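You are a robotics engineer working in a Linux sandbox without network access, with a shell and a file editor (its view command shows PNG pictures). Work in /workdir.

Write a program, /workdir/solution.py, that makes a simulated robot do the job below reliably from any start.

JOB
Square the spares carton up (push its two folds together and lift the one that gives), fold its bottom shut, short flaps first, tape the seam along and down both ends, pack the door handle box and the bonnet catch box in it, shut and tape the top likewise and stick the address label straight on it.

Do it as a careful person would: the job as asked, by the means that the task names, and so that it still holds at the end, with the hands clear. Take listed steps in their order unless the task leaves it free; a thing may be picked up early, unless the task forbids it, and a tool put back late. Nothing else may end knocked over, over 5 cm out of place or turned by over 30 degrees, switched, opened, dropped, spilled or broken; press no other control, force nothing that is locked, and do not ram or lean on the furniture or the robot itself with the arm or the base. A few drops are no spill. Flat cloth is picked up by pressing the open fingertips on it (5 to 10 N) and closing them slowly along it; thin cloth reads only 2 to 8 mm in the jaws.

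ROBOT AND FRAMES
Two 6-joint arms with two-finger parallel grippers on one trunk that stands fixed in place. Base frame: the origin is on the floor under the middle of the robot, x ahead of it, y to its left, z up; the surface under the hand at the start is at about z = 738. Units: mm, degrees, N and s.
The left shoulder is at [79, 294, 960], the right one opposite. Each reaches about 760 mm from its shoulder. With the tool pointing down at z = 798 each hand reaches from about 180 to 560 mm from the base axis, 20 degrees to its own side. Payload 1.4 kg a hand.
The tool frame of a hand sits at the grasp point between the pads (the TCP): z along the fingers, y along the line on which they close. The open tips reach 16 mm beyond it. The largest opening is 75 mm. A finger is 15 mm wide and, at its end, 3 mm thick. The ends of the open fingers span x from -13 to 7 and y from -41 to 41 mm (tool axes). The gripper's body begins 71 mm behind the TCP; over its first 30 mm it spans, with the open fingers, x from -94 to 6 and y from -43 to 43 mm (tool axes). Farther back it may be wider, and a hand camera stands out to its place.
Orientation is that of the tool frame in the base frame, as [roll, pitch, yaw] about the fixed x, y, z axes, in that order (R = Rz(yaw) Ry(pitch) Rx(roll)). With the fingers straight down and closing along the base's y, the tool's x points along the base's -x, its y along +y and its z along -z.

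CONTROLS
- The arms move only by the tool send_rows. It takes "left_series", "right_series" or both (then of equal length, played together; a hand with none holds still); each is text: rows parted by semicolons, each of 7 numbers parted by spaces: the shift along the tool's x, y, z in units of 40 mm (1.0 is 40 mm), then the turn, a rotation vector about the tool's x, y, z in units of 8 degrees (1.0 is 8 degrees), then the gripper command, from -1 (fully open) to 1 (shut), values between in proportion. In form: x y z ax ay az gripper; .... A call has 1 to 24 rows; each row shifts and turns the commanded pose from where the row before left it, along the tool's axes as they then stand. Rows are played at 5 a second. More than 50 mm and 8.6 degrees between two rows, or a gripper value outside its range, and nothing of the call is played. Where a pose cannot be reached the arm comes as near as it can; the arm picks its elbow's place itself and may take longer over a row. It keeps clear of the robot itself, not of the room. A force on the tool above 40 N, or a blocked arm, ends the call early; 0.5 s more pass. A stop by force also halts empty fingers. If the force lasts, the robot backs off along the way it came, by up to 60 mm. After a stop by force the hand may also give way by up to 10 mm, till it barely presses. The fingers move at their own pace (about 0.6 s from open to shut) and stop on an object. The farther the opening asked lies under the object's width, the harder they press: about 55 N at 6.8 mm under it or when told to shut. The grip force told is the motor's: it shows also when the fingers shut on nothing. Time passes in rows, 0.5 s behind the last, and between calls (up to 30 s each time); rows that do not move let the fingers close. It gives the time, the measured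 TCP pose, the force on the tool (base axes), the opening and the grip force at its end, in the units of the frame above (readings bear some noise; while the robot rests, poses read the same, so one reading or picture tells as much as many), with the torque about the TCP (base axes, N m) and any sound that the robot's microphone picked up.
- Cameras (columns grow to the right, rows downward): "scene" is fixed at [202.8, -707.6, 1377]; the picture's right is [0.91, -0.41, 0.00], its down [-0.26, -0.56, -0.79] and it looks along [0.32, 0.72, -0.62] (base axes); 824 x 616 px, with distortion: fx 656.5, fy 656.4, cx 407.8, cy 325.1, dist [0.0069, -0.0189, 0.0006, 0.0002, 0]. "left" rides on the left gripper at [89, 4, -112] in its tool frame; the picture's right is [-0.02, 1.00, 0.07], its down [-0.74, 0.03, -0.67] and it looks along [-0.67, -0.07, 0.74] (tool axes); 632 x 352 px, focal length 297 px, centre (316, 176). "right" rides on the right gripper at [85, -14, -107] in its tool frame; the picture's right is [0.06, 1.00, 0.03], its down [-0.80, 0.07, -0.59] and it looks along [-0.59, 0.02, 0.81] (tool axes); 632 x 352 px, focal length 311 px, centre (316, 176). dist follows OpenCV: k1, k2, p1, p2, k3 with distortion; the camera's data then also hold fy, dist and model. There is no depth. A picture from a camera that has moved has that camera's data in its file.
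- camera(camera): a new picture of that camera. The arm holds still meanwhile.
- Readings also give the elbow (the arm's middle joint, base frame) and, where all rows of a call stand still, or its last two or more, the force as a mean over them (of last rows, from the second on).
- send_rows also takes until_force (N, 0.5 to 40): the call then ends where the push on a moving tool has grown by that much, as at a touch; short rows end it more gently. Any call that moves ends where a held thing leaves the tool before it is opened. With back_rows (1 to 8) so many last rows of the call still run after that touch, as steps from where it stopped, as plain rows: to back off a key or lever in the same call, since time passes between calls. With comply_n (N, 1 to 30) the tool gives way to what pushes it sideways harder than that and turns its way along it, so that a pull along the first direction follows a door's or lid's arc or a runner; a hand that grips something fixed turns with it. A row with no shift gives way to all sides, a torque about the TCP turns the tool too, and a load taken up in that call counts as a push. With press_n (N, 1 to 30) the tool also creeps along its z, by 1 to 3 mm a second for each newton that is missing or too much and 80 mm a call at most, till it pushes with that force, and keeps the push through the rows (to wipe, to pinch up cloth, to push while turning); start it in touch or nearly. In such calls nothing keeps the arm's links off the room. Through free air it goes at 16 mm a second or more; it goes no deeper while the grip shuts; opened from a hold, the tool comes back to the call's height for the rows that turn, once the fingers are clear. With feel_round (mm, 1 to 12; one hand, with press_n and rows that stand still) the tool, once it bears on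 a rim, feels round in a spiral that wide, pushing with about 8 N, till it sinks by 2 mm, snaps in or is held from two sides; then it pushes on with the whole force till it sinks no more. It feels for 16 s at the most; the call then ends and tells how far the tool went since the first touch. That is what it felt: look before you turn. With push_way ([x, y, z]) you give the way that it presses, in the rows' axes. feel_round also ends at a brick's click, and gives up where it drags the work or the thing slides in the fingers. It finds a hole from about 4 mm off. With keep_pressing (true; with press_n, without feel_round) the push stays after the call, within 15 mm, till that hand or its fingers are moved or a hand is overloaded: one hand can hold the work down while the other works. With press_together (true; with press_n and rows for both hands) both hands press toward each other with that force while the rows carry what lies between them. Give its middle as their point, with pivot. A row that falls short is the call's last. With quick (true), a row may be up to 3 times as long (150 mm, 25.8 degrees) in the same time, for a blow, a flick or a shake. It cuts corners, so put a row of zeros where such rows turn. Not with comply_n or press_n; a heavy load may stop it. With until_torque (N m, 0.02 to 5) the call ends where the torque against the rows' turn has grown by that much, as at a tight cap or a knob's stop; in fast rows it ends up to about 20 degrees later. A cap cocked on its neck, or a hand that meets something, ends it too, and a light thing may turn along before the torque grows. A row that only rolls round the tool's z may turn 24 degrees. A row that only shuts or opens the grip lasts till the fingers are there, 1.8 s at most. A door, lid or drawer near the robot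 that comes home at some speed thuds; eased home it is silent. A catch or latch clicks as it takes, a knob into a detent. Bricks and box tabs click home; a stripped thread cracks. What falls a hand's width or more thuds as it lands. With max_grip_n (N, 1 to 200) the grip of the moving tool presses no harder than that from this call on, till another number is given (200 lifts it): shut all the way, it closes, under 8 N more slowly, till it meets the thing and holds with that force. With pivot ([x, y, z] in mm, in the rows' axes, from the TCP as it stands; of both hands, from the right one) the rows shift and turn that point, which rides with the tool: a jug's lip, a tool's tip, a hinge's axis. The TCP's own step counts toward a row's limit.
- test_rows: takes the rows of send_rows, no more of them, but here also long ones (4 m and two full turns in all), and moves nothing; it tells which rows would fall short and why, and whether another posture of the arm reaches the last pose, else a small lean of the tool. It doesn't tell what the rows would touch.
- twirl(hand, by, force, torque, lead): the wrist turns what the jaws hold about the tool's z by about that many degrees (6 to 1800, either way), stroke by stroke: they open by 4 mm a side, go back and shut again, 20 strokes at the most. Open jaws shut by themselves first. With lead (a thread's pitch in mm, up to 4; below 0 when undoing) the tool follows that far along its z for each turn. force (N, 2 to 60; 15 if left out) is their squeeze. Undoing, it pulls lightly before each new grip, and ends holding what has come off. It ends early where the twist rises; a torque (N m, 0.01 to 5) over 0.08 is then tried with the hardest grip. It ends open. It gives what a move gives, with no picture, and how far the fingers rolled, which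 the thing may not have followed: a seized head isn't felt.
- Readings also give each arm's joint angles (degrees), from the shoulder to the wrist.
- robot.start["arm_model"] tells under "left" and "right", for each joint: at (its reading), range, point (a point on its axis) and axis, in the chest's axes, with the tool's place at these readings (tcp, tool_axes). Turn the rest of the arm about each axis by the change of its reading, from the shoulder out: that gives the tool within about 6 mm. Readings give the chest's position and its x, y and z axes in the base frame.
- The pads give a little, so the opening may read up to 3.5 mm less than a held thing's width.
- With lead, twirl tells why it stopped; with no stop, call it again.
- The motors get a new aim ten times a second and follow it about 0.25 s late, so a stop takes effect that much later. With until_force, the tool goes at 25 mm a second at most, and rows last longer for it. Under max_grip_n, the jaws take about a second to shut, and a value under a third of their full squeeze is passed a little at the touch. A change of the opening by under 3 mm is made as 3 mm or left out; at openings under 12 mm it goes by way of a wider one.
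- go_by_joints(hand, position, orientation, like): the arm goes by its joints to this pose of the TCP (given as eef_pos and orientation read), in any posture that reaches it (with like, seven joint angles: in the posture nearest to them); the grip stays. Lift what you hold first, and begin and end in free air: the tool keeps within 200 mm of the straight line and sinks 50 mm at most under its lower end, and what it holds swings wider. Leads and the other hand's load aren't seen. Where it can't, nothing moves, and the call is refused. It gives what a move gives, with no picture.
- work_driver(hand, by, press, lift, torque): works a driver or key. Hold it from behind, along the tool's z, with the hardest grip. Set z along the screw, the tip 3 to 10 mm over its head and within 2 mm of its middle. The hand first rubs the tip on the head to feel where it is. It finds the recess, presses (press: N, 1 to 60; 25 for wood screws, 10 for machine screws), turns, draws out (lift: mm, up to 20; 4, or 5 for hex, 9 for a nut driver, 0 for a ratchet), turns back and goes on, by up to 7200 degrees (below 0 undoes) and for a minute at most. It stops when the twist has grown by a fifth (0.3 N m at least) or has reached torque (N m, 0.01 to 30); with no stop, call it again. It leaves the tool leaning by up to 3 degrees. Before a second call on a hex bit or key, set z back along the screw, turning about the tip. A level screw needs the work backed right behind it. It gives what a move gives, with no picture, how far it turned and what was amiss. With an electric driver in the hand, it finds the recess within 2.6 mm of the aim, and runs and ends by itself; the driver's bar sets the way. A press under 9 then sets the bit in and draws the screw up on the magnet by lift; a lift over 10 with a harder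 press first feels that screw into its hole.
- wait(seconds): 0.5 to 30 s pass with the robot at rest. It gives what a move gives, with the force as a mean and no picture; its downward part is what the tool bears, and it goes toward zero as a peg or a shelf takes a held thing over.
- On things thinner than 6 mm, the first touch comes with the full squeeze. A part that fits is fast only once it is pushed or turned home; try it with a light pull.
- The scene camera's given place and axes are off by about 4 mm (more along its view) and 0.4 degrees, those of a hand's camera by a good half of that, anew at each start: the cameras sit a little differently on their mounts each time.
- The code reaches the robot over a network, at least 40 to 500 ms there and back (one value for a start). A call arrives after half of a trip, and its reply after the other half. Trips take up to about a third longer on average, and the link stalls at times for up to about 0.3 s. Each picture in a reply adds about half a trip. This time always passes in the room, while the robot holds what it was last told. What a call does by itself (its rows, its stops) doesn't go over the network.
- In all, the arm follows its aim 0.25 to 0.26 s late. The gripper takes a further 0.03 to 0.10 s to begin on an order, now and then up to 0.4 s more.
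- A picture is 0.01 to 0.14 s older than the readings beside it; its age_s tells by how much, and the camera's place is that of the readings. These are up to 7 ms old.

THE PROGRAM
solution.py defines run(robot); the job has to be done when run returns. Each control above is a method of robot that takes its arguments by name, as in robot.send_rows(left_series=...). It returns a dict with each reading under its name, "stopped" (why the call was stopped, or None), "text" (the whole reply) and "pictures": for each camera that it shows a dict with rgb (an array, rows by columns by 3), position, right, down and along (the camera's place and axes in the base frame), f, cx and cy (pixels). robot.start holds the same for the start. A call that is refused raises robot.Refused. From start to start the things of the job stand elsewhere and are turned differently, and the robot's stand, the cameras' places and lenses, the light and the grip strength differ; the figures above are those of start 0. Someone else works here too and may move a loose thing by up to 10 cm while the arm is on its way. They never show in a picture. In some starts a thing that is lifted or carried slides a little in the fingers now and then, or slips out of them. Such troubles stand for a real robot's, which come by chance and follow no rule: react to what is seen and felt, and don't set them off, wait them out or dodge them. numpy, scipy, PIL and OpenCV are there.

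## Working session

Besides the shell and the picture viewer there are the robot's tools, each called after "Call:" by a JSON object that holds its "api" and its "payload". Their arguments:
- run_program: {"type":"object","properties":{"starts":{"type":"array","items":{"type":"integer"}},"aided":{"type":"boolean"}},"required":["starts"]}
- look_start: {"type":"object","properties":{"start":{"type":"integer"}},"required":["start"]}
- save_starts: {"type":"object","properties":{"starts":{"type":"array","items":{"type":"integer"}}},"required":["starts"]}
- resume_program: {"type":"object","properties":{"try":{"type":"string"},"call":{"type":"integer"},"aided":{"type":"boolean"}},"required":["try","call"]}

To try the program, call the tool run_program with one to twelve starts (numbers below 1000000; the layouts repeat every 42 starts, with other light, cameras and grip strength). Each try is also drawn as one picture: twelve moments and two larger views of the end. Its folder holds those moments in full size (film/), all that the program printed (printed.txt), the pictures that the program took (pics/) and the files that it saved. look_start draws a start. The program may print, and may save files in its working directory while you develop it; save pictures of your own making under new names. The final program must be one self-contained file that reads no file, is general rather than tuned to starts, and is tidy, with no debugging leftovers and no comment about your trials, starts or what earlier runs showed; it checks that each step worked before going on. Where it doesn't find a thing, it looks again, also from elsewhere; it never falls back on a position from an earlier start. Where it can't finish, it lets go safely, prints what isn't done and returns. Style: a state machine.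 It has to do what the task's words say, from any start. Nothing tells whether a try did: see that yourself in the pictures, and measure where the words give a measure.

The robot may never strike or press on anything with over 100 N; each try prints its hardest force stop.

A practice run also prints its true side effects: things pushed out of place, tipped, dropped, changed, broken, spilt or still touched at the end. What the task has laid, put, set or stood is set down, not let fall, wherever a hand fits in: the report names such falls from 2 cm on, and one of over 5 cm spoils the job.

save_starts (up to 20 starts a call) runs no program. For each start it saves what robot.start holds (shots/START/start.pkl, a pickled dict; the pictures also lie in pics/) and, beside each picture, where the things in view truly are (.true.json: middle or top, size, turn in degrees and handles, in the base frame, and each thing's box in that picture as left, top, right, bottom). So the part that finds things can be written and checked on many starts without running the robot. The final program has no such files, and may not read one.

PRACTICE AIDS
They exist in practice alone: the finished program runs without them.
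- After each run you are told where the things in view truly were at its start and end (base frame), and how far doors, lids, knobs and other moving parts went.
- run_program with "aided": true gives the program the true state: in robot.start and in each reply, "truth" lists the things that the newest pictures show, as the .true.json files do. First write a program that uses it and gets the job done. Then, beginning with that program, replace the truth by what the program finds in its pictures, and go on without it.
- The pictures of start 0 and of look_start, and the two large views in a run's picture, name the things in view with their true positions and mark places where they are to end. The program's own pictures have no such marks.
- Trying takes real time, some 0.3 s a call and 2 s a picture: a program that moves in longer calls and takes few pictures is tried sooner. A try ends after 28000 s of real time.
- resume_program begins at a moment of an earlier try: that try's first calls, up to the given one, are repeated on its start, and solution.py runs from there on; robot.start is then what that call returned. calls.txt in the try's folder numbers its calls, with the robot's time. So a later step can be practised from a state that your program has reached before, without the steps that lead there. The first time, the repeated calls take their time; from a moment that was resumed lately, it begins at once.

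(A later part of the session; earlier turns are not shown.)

View /workdir/v/a.png

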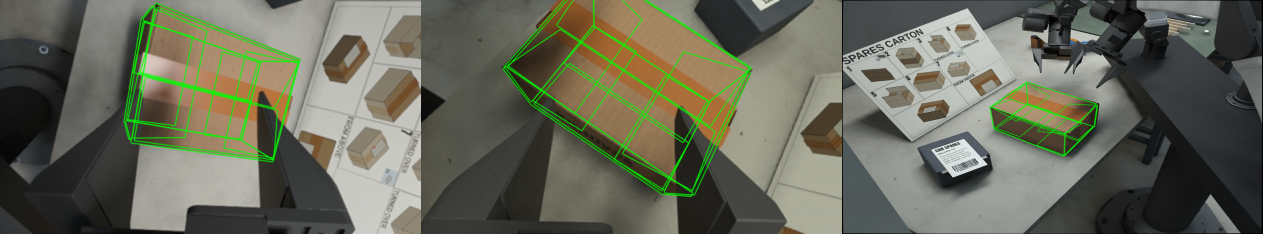

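```bash
cd /workdir && ls && wc -l src/*.py
```

```text
b.sh
c.sh
exp
f.sh
mk.py
mm.sh
o.sh
p.sh
pics
runs
s.py
shots
solution.py
src
start0
tools
v
z.sh
    90 src/dev0.py
   170 src/dev1.py
   288 src/eyes.py
    52 src/hooks.py
    75 src/hooks2.py
  1060 src/job.py
   223 src/kin.py
   144 src/kin0.py
   181 src/kin_old.py
   362 src/rig.py
   571 src/things.py
   315 src/ways.py
  3531 total
```

```bash
cd /workdir && cat mk.py && cat mm.sh && cat s.py
```

```text
"""python3 mk.py [final] [x=EXP] [r=RUNDIR:SNAP]  builds solution.py"""
import sys,pickle,base64,zlib,glob,os
A=dict((a+'=').split('=')[:2] for a in sys.argv[1:])
src=''.join(open('src/%s.py'%n).read() for n in ('kin','rig','eyes','things','ways','job') if os.path.exists('src/%s.py'%n))
if 'final' not in A:
    res=None
    if 'r' in A:
        d,k,*st=A['r'].split(':'); d=glob.glob('runs/'+d)[0]; L=pickle.load(open(d+'/log.pkl','rb'))
        name,clock,snap=L['snaps'][int(k)]
        if st: snap['at_state']=st[0]
        C=[l.split() for l in open(d+'/calls.txt') if 'camera' not in l]; n=min(C,key=lambda l:abs(float(l[1])-clock))
        print('resume',d[5:],name,clock,'call',n); res=base64.b64encode(zlib.compress(pickle.dumps(snap)))
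    src+=open('src/hooks.py').read()+'_RESUME=%r\n'%res+(open('src/hooks2.py').read() if os.path.exists('src/hooks2.py') else '')+(open('exp/%s.py'%A['x']).read() if 'x' in A else '')
if 'final' not in A: src+='_VERB=%r; _STOP=%r; _MAXREC=%s\n'%('v' in A,A.get('s'),A.get('m',99))
open('solution.py','w').write(src); compile(src,'solution.py','exec')
# sh mm.sh "a,b" "c,d" [args]: two mocks in parallel
cd /workdir; export OMP_NUM_THREADS=1 OPENBLAS_NUM_THREADS=1
python3 -u tools/mock.py $1 $3 > /tmp/m1.txt 2>&1 & python3 -u tools/mock.py $2 $3 > /tmp/m2.txt 2>&1; wait; cat /tmp/m1.txt /tmp/m2.txt | cut -c1-220
"""python3 s.py [RUNNO]: compact summary of all tries of a run"""
import sys,glob,re,os
ds=sorted(glob.glob('runs/*')); n=sys.argv[1] if len(sys.argv)>1 else os.path.basename(ds[-1])[:3]
for d in sorted(glob.glob('runs/'+n+'*')):
    if not os.path.exists(d+'/out.txt'): print(d,open(d+'/printed.txt').read()[-700:]); continue
    L=open(d+'/out.txt').read().split('\n'); out=[]; st=''; snaps=[]
    for l in L:
        m=re.match(r'(\d+) (\w+) t(\d+)',l)
        if m: st='%s:%s t%s'%m.groups(); continue
        if 'heard' in l:
            if 'snap' in l: snaps.append(l.split()[1].split('.')[0])
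            if set(re.findall(r'[a-z]+',l))<={'heard','rip','snap'}: continue
        if l.startswith('  see'):
            m=re.search(r'err \[(.*?)\] (\S+)',l); bad='NOT' in l
            if m: e=[abs(float(x)) for x in m[1].split()]; bad|=(max(e[:2])>9 or abs(float(m[2]))>4) and e[2]<15
            bad|=any(abs(float(a)-float(b))>12 and min(float(a),float(b))<80 for a,b in re.findall(r'(-?\d+)/(-?\d+)',l)) and (not m or e[2]<15)
            if not bad or (m and e[2]>15): continue
        if l.startswith(('  gauge','  bench','    ')) or 'changed by as much' in l or not l: continue
        if l.startswith('  sight') and abs(float(l.split()[3]))<10 and abs(float(l.split()[5]))<4: continue
        out.append(('' if l.startswith(('  tape','  label','The','Not')) else '['+st+'] ')+re.sub(' +',' ',l.strip())[:150])
    print('==',d[5:],st,'snaps',*snaps); print(*['  '+o for o in out[:int(os.environ.get('N',14))]],sep='\n')
```

```bash
cd /workdir && cat src/job.py | sed -n 1,540p
```

```text
# ---------------------------------------------------------------- looking and handling

HOME = {"left": vec(-50, -5, 95, 80, 0, 0), "right": vec(36, -18, 108, 80, 0, 0)}
REST = {"left": vec(-35, -38, 108, 80, 0, 0), "right": vec(-5, -38, 108, 80, 0, 0)}
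FOLDED = vec(0, -55, 112, 82, 0, 0)
UNSEEN_ROOM = [block(np.eye(4), (0, -1500, 0), (1500, 1500, 855)),
               block(level(158, 321, 0, -38), (0, 0, 0), (1500, 900, 2500)),
               block(np.eye(4), (520, -1500, 0), (1500, 1500, 1040)),
               block(np.eye(4), (290, -1500, 0), (1500, -400, 1040))]
SURVEY = {"left": [(330, 170), (560, 100), (420, -130)],
          "right": [(300, 250), (560, 100), (420, -130), (450, -560), (190, -520)]}
# Where the carton best stands (x, y, yaws) for each piece of work, and the ground that it then takes.
STANDS = {"short": (378, -70, (-83, -77, -89)), "long": (385, -70, (-41, -48, -34)),
          "tape": (412, -100, (-43,)), "turn": (400, -85, (-55, -63, -47))}
GROUND = dict.fromkeys(STANDS, ((-122, -92, 0), (122, 92, 100))) | {"turn": ((-118, -170, 0), (118, 135, 100))}


def spread_out(postures, count):
    """Picks postures that differ most, in the order of a short round trip."""
    scaled = postures / postures.std(0)
    distance = np.linalg.norm(scaled[:, None] - scaled, axis=-1)
    picked = [0]
    while len(picked) < count:
        picked.append(distance[picked].min(0).argmax())
    trip = [picked.pop()]
    while picked:
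        trip.append(min(picked, key=lambda i: np.linalg.norm(postures[i] - postures[trip[-1]])))
        picked.remove(trip[-1])
    return postures[trip]


def room_for(points, frames, blocks):
    """For each frame, how far the points, given in that frame, stay from the blocks."""
    return gaps_to_blocks((apply(frames, points), 0), blocks).min(-1)


def effort(start, goals):
    """A measure, in mm, of the way from a pose on the bench to each of some others."""
    turn = np.degrees(np.arccos(np.clip(goals[..., :3, 0] @ start[:3, 0], -1, 1)))
    return np.linalg.norm(goals[..., :3, 3] - start[:3, 3], axis=-1) + 2 * turn


def first_good(choices, merit, enough):
    """The first choice whose merit is enough, or else the best one."""
    merits = []
    for choice in choices:
        merits.append(merit(choice))
        if merits[-1] >= enough:
            break
    return choices[np.argmax(merits)]


def nearer_hand(thing):
    return min(HANDS, key=lambda hand: np.linalg.norm(BASE[hand] - thing.middle))


def from_above(frames, grips):
    """For each frame and grip, the poses over the grip and at it."""
    at = frames[..., None, :, :] @ grips
    return np.stack([pose(65 * Z) @ at, at], -3)


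class Worker:
    """Knows where the things are, and handles them."""

    def __init__(self, robot):
        self.rig = Rig(robot)
        self.eyes, self.arms = Eyes(self.rig), self.rig.arms
        self.carton, self.gun, self.feeder = Carton(), Gun(), Feeder()
        self.boxes = [SmallBox("door handle box", "red", 128.0, (.346, .276)),
                      SmallBox("bonnet catch box", "blue", 84.0, (.611, .447))]
        self.bench = self.leaflet = None
        self.waiting, self.packed, self.stands = list(self.boxes), [], {}

    def things(self, *but):
        """The things that stand on the bench."""
        away = [*but, *self.packed, *[arm.thing for arm in self.arms.values()]]
        return [thing for thing in (self.carton, self.gun, self.feeder, self.leaflet, *self.boxes)
                if thing not in away]

    def blocks(self, *but):
        return [part for thing in self.things(*but) for part in thing.blocks()]

    def room(self, *but):
        return self.bench.blocks() + self.blocks(*but) if self.leaflet else UNSEEN_ROOM

    def rest(self, hand):
        self.rig.travel(hand, link_frames(hand, REST[hand])[-1], self.room())

    def travel(self, hand, goal):
        """If the hand finds no free way, first the other hand and then this one go to rest."""
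        for mover in (other_hand(hand), hand):
            with suppress(NoRoom):
                return self.rig.travel(hand, goal, self.room())
            if not self.arms[mover].busy:
                with suppress(NoRoom):
                    self.rest(mover)
        return self.rig.travel(hand, goal, self.room())

    def plan(self, hand, make, options, but=(), **demands):
        """The best of a hand's ways; the things named in but may be touched."""
        return make(*self.rig.choose(hand, make, options, self.room(*but), **demands))

    def best_room(self, hand, make, options, blocks, opening=0, other=None):
        """The most room that any of a hand's ways has."""
        ways = np.array([poses_of(make(*option)) for option in itertools.product(*options)])
        return self.rig.rate(hand, ways, blocks, opening, other=other).max()

    def plan_both(self, make, options, cost, thing=None, hands=HANDS):
        """The best ways of the hands at the carton or another thing."""
        ways, other = {}, None
        for hand in hands:
            ways[hand] = self.plan(hand, partial(make, hand), options, [thing or self.carton],
                                   cost=partial(cost, hand), other=other)
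            other = shunned(arm_balls(hand, joints_for(hand, poses_of(ways[hand]))[0], 0))
        return ways

    def begin(self, ways, **openings):
        self.rig.jaws(**dict.fromkeys(ways, 0) | openings)
        for hand in set(HANDS) - set(ways):
            if not self.arms[hand].busy:
                self.rest(hand)
        for hand, way in ways.items():
            self.travel(hand, way[0])
        for hand, way in ways.items():
            if apart(self.arms[hand].aim, poses_of(way)[0])[0] > 1:
                self.rig.travel(hand, way[0], self.room())

    def along(self, ways, first, last, step=8):
        self.rig.follow(step, 5, **{hand: way[first:last] for hand, way in ways.items()})

    def look_over(self, thing, hands, attempt=0):
        views, turn = [], rot(Z, 55 * attempt * (-1) ** attempt)
        for hand in hands:
            toward = unit((BASE[hand] - thing.middle) * (1, 1, 0))
            place = thing.middle + Z * (330 + 25 * attempt) + turn @ toward * thing.stand_off
            place[0] = max(place[0], 200)
            with suppress(NoRoom):
                views += self.eyes.look_at(hand, thing.middle, place, self.room(),
                                           turn @ thing.frame[:3, 0] * (thing is self.gun))
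        return views + (self.eyes.look("scene") if thing is self.carton or attempt else [])

    def find_in(self, views, thing, reach=170):
        alike = [other for other in self.things() if other.name != thing.name
                 and (other is self.gun or other is self.feeder and not isinstance(thing, Carton))]
        return thing.follow([view.without(alike) for view in views], self.bench, reach,
                            self.bench.beyond() + [part for other in alike for part in other.blocks()])

    def scan(self, hand):
        """Takes pictures of all of the bench that a hand can look at."""
        views = []
        for x, y in SURVEY[hand]:
            target = vec(x, y, 760)
            place = target + 370 * Z + 150 * unit(BASE[hand] - target) * (x > 200)
            with suppress(NoRoom):
                views += self.eyes.look_at(hand, target, place, self.room())
        return views

    def locate(self, thing, hands=HANDS):
        """Looks where a thing is now; if it is not seen, it looks again from elsewhere."""
        for attempt, reach in enumerate((170, 250, 500, 700)):
            views = self.look_over(thing, hands, attempt)
            if attempt == 3:
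                views += self.scan(hands[-1])
            if views and self.find_in(views, thing, reach):
                return views
        raise Trouble(f"the {thing.name} was not found")

    def find_any_way(self, views, thing, reach):
        """Finds a thing of which it is not known on which face it lies."""
        found = [guess for guess in thing.guesses() if views and self.find_in(views, guess, reach)]
        if found:
            vars(thing).update(vars(max(found, key=lambda guess: guess.support(views)[0])))
        return bool(found)

    def locate_either_way(self):
        views = self.look_over(self.carton, HANDS)
        return views if self.find_any_way(views, self.carton, 250) else self.locate(self.carton)

    def locate_fallen(self, thing):
        """Looks from several sides where a thing has come to rest, and on which face."""
        views, found = [], False
        for attempt in range(3):
            views += self.look_over(thing, [nearer_hand(thing)], attempt)
            if attempt == 1 and not found:
                views += self.scan("right") + self.scan("left")
            shown = [view.without([self.leaflet] + [self.carton] * (thing is self.gun)) for view in views]
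            found = self.find_any_way(shown, thing, 250 if found else 700)
        if not found:
            raise Trouble(f"the {thing.name} was not found")

    def pick(self, hand, thing, grip, views, squeeze=None):
        """Takes a thing that the views have just shown, after a last look from above it. Where
        that look fails in the hand's own shadow, the views have to show the same place twice."""
        rig, seen_at = self.rig, thing.frame
        self.begin({hand: [shifted(seen_at @ grip, 65 * Z)]}, **{hand: min(thing.girth + 26, 75)})
        rig.settle(hand)
        last, now, doubted, thing.doubted = self.eyes.look(hand), copy.copy(thing), thing.doubted, None
        now.fit(last)
        if now.likeness(last) > now.sure and effort(seen_at, now.frame) < 30:
            self.find_in(views + last, thing)
        elif doubted is None or effort(doubted, seen_at) > 15:
            thing.doubted = seen_at
            raise Trouble(f"the {thing.name} is no longer where it was")
        rig.go(10, **{hand: thing.frame @ grip})
        rig.settle(hand)
        for _ in range(2):
            rig.jaws(squeeze or thing.squeeze, **{hand: 0})
        self.arms[hand].take(thing, grip)
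        if self.arms[hand].holds:
            rig.go(8, **{hand: shifted(thing.frame @ grip, 60 * Z)})
        if not self.arms[hand].holds:
            raise Trouble(f"the {thing.name} is not in the jaws as it should be")

    def put_down(self, hand, goal):
        rig, arm = self.rig, self.arms[hand]
        thing, at = arm.thing, goal @ arm.grip
        if arm.aim[2, 3] > at[2, 3] + 30:
            self.travel(hand, shifted(at, 60 * Z))
        rig.go(10, **{hand: shifted(at, 15 * Z)})
        rig.settle(hand)
        arm.point = apply(inv(arm.grip), thing.balance)
        rig.go(5, **{hand: (at, -Z * thing.weight)})
        thing.put(goal)
        thing.fallen = False
        arm.take(None)
        arm.push = NO_PUSH
        rig.jaws(**{hand: min(thing.girth + 20, 75)})
        rig.go(12, **{hand: shifted(at, 65 * Z)})

    def grip_room(self, hand, thing, frames, grips):
        """The room that each grip has on the thing in each frame."""
        opening = min(thing.girth + 26, 75)
        pads = [(-3, side * (opening / 2 + 2), -4, 3) for side in EITHER]
        return self.rig.rate(hand, from_above(frames, grips), self.room(thing), opening, pads)

    def carry(self, thing, hands, grips, goals, views):
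        """Carries a thing to the first of the goals that a hand can take it to."""
        choices = []
        for hand in hands if len(goals) else ():
            here = self.grip_room(hand, thing, thing.frame, grips)
            usable = grips[here > min(6, max(here.max() - 1, -3))]
            if len(usable):
                rooms = np.minimum(self.grip_room(hand, thing, np.array(goals), usable), 10)
                choices += [(first, hand, usable[rooms[first].argmax()])
                            for first in np.flatnonzero(rooms.max(1) > 2)[:1]]
        if choices:
            first, hand, grip = min(choices)
            self.pick(hand, thing, grip, views)
            return self.put_down(hand, goals[first])
        raise NoRoom(f"no hand can carry the {thing.name} to a free place")

    def drag(self, thing, tracks, press):
        """Draws a thing by fingertips that press on it, each along its track."""
        ways = self.plan_both(lambda hand, *option: dragging_way(hand, tracks[hand], press, *option),
                              DRAGGING, lambda hand, pitch, roll: abs(pitch - 10) / 4 + abs(roll) / 9,
                              thing, tracks)
        self.begin(ways)
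        self.along(ways, 1, -2)
        self.rig.steer({hand: way[-3] for hand, way in ways.items()}, NO_PUSH)
        self.along(ways, -2, None)

    def draw_nearer(self, thing, grips, hands=HANDS):
        """Hooks a fingertip over a thing's far edge, and draws it a short way toward where it can be gripped."""
        span = vec(*range(-240, 241, 20))
        goals = self.bench.places(thing.x + span, thing.y + span, [thing.yaw])
        goals = goals[(room_for(thing.outline(), goals, self.bench.beyond()) > 10) & (effort(thing.frame, goals) > 30)]
        gripped = np.max([self.grip_room(hand, thing, goals, grips).max(1) for hand in hands], 0) > 14
        first = nearer_hand(thing)
        for goal in sorted(goals[gripped], key=lambda goal: np.abs(apply(inv(goal), thing.middle)) @ (2, 1, 0)):
            gaps = room_for(thing.outline(), np.linspace(thing.frame, goal, 12), self.blocks(thing))
            toward = unit(goal[:3, 3] - thing.frame[:3, 3])
            hooks = thing.hooks(-toward @ thing.frame[:3, :3]) if gaps.min() >= min(8, gaps[0] - 2) else ()
            for (hook, press), hand in itertools.product(hooks, (first, other_hand(first))):
                with suppress(NoRoom):
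                    self.drag(thing, {hand: [apply(thing.frame, hook) + far * toward for far in (0, 55)]}, press)
                    return thing.put(shifted(thing.frame, 40 * toward))
        raise NoRoom(f"the {thing.name} is out of reach")

    def park(self, box, zones, packer):
        """Puts a box outside some zones, if it can be where the hand that is to pack it can take it."""
        with_fingers = patch(-box.size / 2 - 20 * Y, box.size / 2 + 20 * Y)
        grips = box_grips(box, (0, 8, 15, 22, 30, 45), (0, 18, -18), (0, 12, -12))
        goals = self.bench.places(range(200, 720, 20), range(-200, 420, 20), range(0, 360, 20))
        goals = goals[room_for(box.outline(), goals, zones + self.bench.beyond()) > 8]
        goals = goals[room_for(with_fingers, goals, self.blocks(box)) > 8]
        handy = self.grip_room(packer, box, goals, box_grips(box)).max(1) > 12
        for _ in range(7):
            views = self.locate(box, [nearer_hand(box)])
            with suppress(NoRoom):
                return self.carry(box, HANDS, grips, goals[np.argsort(effort(box.frame, goals) - 1000 * handy)], views)
            self.draw_nearer(box, grips)
        raise Trouble(f"the {box.name} could not be moved")

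    def gun_sweep(self, top, grip):
        """The balls of the right arm and the gun on their way down the carton's near end."""
        arm = copy.copy(self.arms["right"])
        arm.take(self.gun, grip)
        return arm.sweeps(taping_way(top, grip, TAPE_DOWN[::4] + TAPE_CUT + TAPE_LEAVE))

    def stand_for(self, work, movable=()):
        """Where the carton is to stand for some work; it keeps to the right of things yet to be moved."""
        def room(frame):
            blocks = self.room(self.carton, *movable)
            inside = apply(inv(self.bench.frame), frame[:3, 3])[0] - 88
            least = 9 + min(inside, room_for(patch(*GROUND[work]), frame, self.blocks(self.carton, *movable)))
            for carton in (Carton.standing(frame, 0), Carton.standing(frame, 90)):
                if least > -5:
                    least = min(least, *[self.best_room(*move, blocks) for move in moves_of(work, carton)])
                if least > -5 and work == "tape":
                    least = min(least, self.best_room("left", partial(steadying_way, carton.top), PRESSING,
                                                      blocks, 0, self.gun_sweep(carton.top, TAPING_GRIP)))
            return least

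        x, y, yaws = STANDS[work]
        liked = self.bench.at(x, y - 60 * bool(movable), yaws[0])
        frames = sorted(self.bench.places(range(x - 15, x + 61, 15), range(y - 120, y + 21, 20), yaws),
                        key=partial(effort, liked))
        if apart(liked, self.carton.frame)[0] < 45 and min(yaws) - 3 < self.carton.yaw < max(yaws) + 3:
            frames.insert(0, self.carton.frame)
        return first_good(frames, room, 9)

    def room_to_slide(self, goal):
        return min(self.best_room(hand, partial(sliding_way, self.carton, goal, hand), SLIDING,
                                  self.room(self.carton)) for hand in HANDS)

    def slide(self, goal):
        """Slides the standing carton between the fingertips, and looks where it has got to."""
        carton = self.carton
        for _ in range(4):
            if effort(carton.frame, goal) < 20:
                return
            stop = first_good([blend(carton.frame, goal, part) for part in (1, .5, .3)], self.room_to_slide, 5)
            ways = self.plan_both(partial(sliding_way, carton, stop), SLIDING,
                                  lambda hand, side, tilt, lean: abs(abs(lean) - 25) / 3 + 9 * (tilt < 30))
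            self.begin(ways)
            self.along(ways, 1, 4)
            self.rig.steer({hand: way[3] for hand, way in ways.items()}, stop[:3, 0])
            carton.put(stop)
            self.along(ways, 4, None)
            self.locate(carton)
        if effort(carton.frame, goal) > 35:
            raise Trouble("the carton does not slide where it should")

    def crease(self):
        """Folds the long flaps in: first the far one, which then keeps the short flaps down."""
        def make(hand, *option):
            return creasing_way(carton.hinge(sides[hand]), getattr(carton, sides[hand]), hand == "right", *option)

        carton, sides = self.carton, {"left": "back", "right": "front"}
        ways = self.plan_both(make, CREASING, lambda hand, side, lean: 0.6 * abs(lean))
        self.begin(ways)
        for hand, ready in (("left", 1), ("right", 10)):
            self.along(ways, max(ready - 2, 0), ready + 1)
            self.rig.bend(hand, ways[hand][ready:ready + 7], -carton.hinge(sides[hand])[:3, 1])
        self.rig.wait(12)
        carton.back = carton.front = 50.0
        self.along(ways, -3, None, 12)

    def gun_places(self, ways, zones=()):
        """Places for the gun, clear of the work and of some zones, where the right hand has room
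        for one of some ways that are given in the gun's frame. The nearest come first."""
        zones = [*zones, *[block(frame, (-200, -170, 0), (200, 135, 100)) for frame in self.stands.values()]]
        goals = self.bench.places(range(180, 520, 20), range(-800, -340, 20), range(-45, 100, 5))
        goals = goals[room_for(patch((-100, -50), (130, 50)), goals, self.bench.beyond()) > 0]
        goals = goals[room_for(self.gun.outline(), goals, zones + self.blocks(self.gun)) > 12]
        goals = goals[self.room_at_gun(goals, ways).max(1) > 14]
        return sorted(goals, key=partial(effort, self.gun.frame))[:100]

    def room_at_gun(self, frames, ways):
        return np.stack([self.rig.rate("right", frames[..., None, :, :] @ way, self.room(self.gun), 48)
                         for way in ways], -1)

    def move_gun(self, places, views):
        """Carries the gun to one of some places, or else draws it to where that may be done."""
        gun = self.gun
        grips = ON_BACK @ GUN_GRIPS if gun.lie else GUN_GRIPS
        try:
            self.carry(gun, ["right"], grips, places, views)
        except NoRoom:
            self.draw_nearer(gun, grips[:12], ["right"])

    def flip_gun(self, views):
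        """Turns over the gun that lies plate up: it swings down in a loose grip, and is laid
        down to the other side. Where there is no room for that, the gun is moved first."""
        gun, rig, arm = self.gun, self.rig, self.arms["right"]
        options = list(itertools.product(*HOISTING))
        ups = ON_BACK @ np.array([hoisting_way(*option) for option in options])
        rooms = self.room_at_gun(gun.frame[None], ups).reshape(-1, len(HOISTING[2]))
        for (side, pitch), room in zip(itertools.product(*HOISTING[:2]), rooms):
            downs = [hoisting_way(-side, 47 - pitch, lean) for lean in HOISTING[2]]
            if room.max() > 4 and (goals := self.gun_places(downs)):
                break
        else:
            return self.move_gun(self.gun_places(ups[:len(HOISTING[2])]), views)
        up = ON_BACK @ hoisting_way(side, pitch, HOISTING[2][np.minimum(room, 12).argmax()])
        down = goals[0] @ downs[np.minimum(self.room_at_gun(goals[0][None], downs), 14).argmax()][::-1]
        self.pick("right", gun, up[1], views, 10)
        rig.follow(10, 5, right=list(gun.frame @ up[2:]))
        rig.jaws(30, right=0)
        gun.lie = 0
        gun.put(goals[0])
        arm.take(gun, gun_grip(-side, 102 - pitch, along=-122))
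        self.travel("right", down[0])
        arm.take(None)
        rig.follow(8, 5, right=[(station, 2 * Z) for station in down[1:-1]])
        rig.jaws(right=48)
        rig.go(12, right=down[-1])

    def back_off(self):
        """Eases all pushes, draws the hands clear and sets down what they still hold."""
        rig = self.rig
        for hand, arm in reversed(self.arms.items()):
            if arm.thing and not arm.holds:
                below = arm.place @ inv(arm.grip)
                arm.thing.put(self.bench.at(*below[:2, 3], heading(below[:3, 0])))
                arm.thing.fallen = True
                arm.take(None)
            with suppress(Trouble):
                rig.swing(hand, [arm.read_joints + arm.offsets])
                if not arm.thing and arm.width > arm.opening + 1:
                    rig.jaws(**{hand: min(arm.width + 15, 75)})
        for hand, arm in self.arms.items():
            ways = np.array([[shifted(arm.aim, 70 * unit(up * Z - back * arm.aim[:3, 2]))]
                             for up, back in ((0, 1), (1, 1), (1, 0))])
            room = rig.rate(hand, ways, self.room(), arm.width, arm.held,
                            self.arms[other_hand(hand)].balls())
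            with suppress(Trouble):
                rig.go(10, **{hand: ways[room.argmax(), 0]})
                rig.realign(hand)
        for hand, arm in self.arms.items():
            if arm.thing:
                self.put_down(hand, arm.thing.frame)


def box_grips(box, pitches=(6, 0, 12), places=(0,), rolls=(0,)):
    return np.array([pose(along * X) @ box_grip(box, side, pitch, roll)
                     for roll, along, pitch, side in itertools.product(rolls, places, pitches, EITHER)])


# ---------------------------------------------------------------- the job

STEPS = ("square the carton", "fold the bottom", "tape the bottom", "pack the door handle box",
         "pack the bonnet catch box", "fold the top", "tape the top", "stick the label on straight",
         "put the tape gun back")
MENDING = ("recover", "fetch_gun")
GO_BACK = {"stand_up": "fold_short", "tape": "check_tape", "check_tape": "take_gun", "check_pack": "pack",
           "arrange": "pack", "sweep": "check_pack", "peel": "make_way", "label": "check_label", "check_label": "make_way"}


class Job(Worker):
    """The state machine: each state does a step, checks it, and names the next state."""

    def __init__(self, robot):
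        super().__init__(robot)
        self.views, self.features = [], []
        self.gun_place = self.label_hold = None
        self.movable = list(self.boxes)
        self.visits, self.done, self.failed = Counter(), set(), None

    @property
    def end(self):
        return "top" if self.packed else "bottom"

    def come_home(self):
        for hand, arm in self.arms.items():
            drawn_in = FOLDED if hand == "left" and arm.joints[0] > 0 else HOME[hand]
            arm.opening = 0
            self.rig.swing(hand, [np.r_[yaw, drawn_in[1:]] for yaw in (arm.joints[0], HOME[hand][0])]
                           + [HOME[hand]])
        return "survey"

    def look_around(self):
        """Takes pictures of the bench from many postures of each arm."""
        def keep(views):
            self.views += views
            self.features += [features_of(view) for view in views]

        rig, eyes, random = self.rig, self.eyes, self.eyes.random
        keep(eyes.look(*CAMERAS))
        for hand in HANDS[::-1]:
            marked = [vec(500, -200, 820)]
            for view, (rays, _) in zip(self.views, self.features):
                rays = rays @ view.place[:3, :3].T
                marked += list(view.place[:3, 3] + rays * (820 - view.place[2, 3]) / rays[:, 2:])
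            middle = np.median([p for p in marked if 250 < p[0] < 950 and -750 < p[1] < 300], 0)
            middle = 0.7 * middle + 0.3 * vec(400, -80, 740)
            places = random.uniform((50, -500, 980), (500, 300, 1280), (15000, 3))
            places = places[np.abs(np.linalg.norm(places - middle, axis=1) - 510) < 210]
            targets = middle + random.uniform(-70, 70, places.shape)
            for q in spread_out(eyes.viewpoints(hand, targets, places, UNSEEN_ROOM)[0], 18):
                with suppress(NoRoom):
                    rig.travel(hand, link_frames(hand, q)[-1], UNSEEN_ROOM)
                    keep(eyes.look(hand))
            keep(self.scan(hand))
            rig.travel(hand, link_frames(hand, HOME[hand])[-1], UNSEEN_ROOM)

    def survey(self):
        """Calibrates the arms and finds the bench and all that is on it."""
        def find(thing, views, **steps):
            thing.search(views, 700, taken)
            if self.bench:
                thing.put(self.bench.at(thing.x, thing.y, thing.yaw))
            thing.refine(thing.clearest(views, 16), x=7, y=7, yaw=4, **steps)
            if thing.likeness(thing.clearest(views, 3)) < thing.sure:
                raise Trouble(f"the {thing.name} was not found")

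        self.look_around()
        spots = self.eyes.calibrate(self.views, self.features)
        views, taken, self.bench = self.views[-47:], [], None
        find(self.carton, views, z=6)
        self.bench = Bench(views, self.carton.z)
        taken += self.bench.beyond()
        for thing in (self.gun, self.feeder):
            find(thing, views, z=6)
            taken += thing.blocks()
        self.bench.level_with([self.carton, self.gun, self.feeder])
        views = [view.without([self.gun, self.feeder]) for view in views]
        for box in self.boxes:
            find(box, views, length=8)
        self.leaflet = Leaflet(spots, self.bench)
        self.views, self.features = [], []
        return "note_gun"

    def note_gun(self):
        """Takes a close look at how the gun lies, for it is to be put back so."""
        self.locate(self.gun, ["right"])
        self.gun_place = self.gun.frame
        return "lay_out"

    def squares_at(self, frame, margin, movable):
        """Whether the flat carton can be squared and stood up from a pose."""
        carton, room = copy.copy(self.carton), self.room(self.carton, *movable)
        carton.put(frame)
        tube = copy.copy(carton)
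        tube.open_to(85)
        steps = [(hand, partial(squaring_way, carton, hand), SQUARING) for hand in HANDS]
        steps.append(("left", partial(standing_way, tube, self.stands["short"]), STANDING))
```

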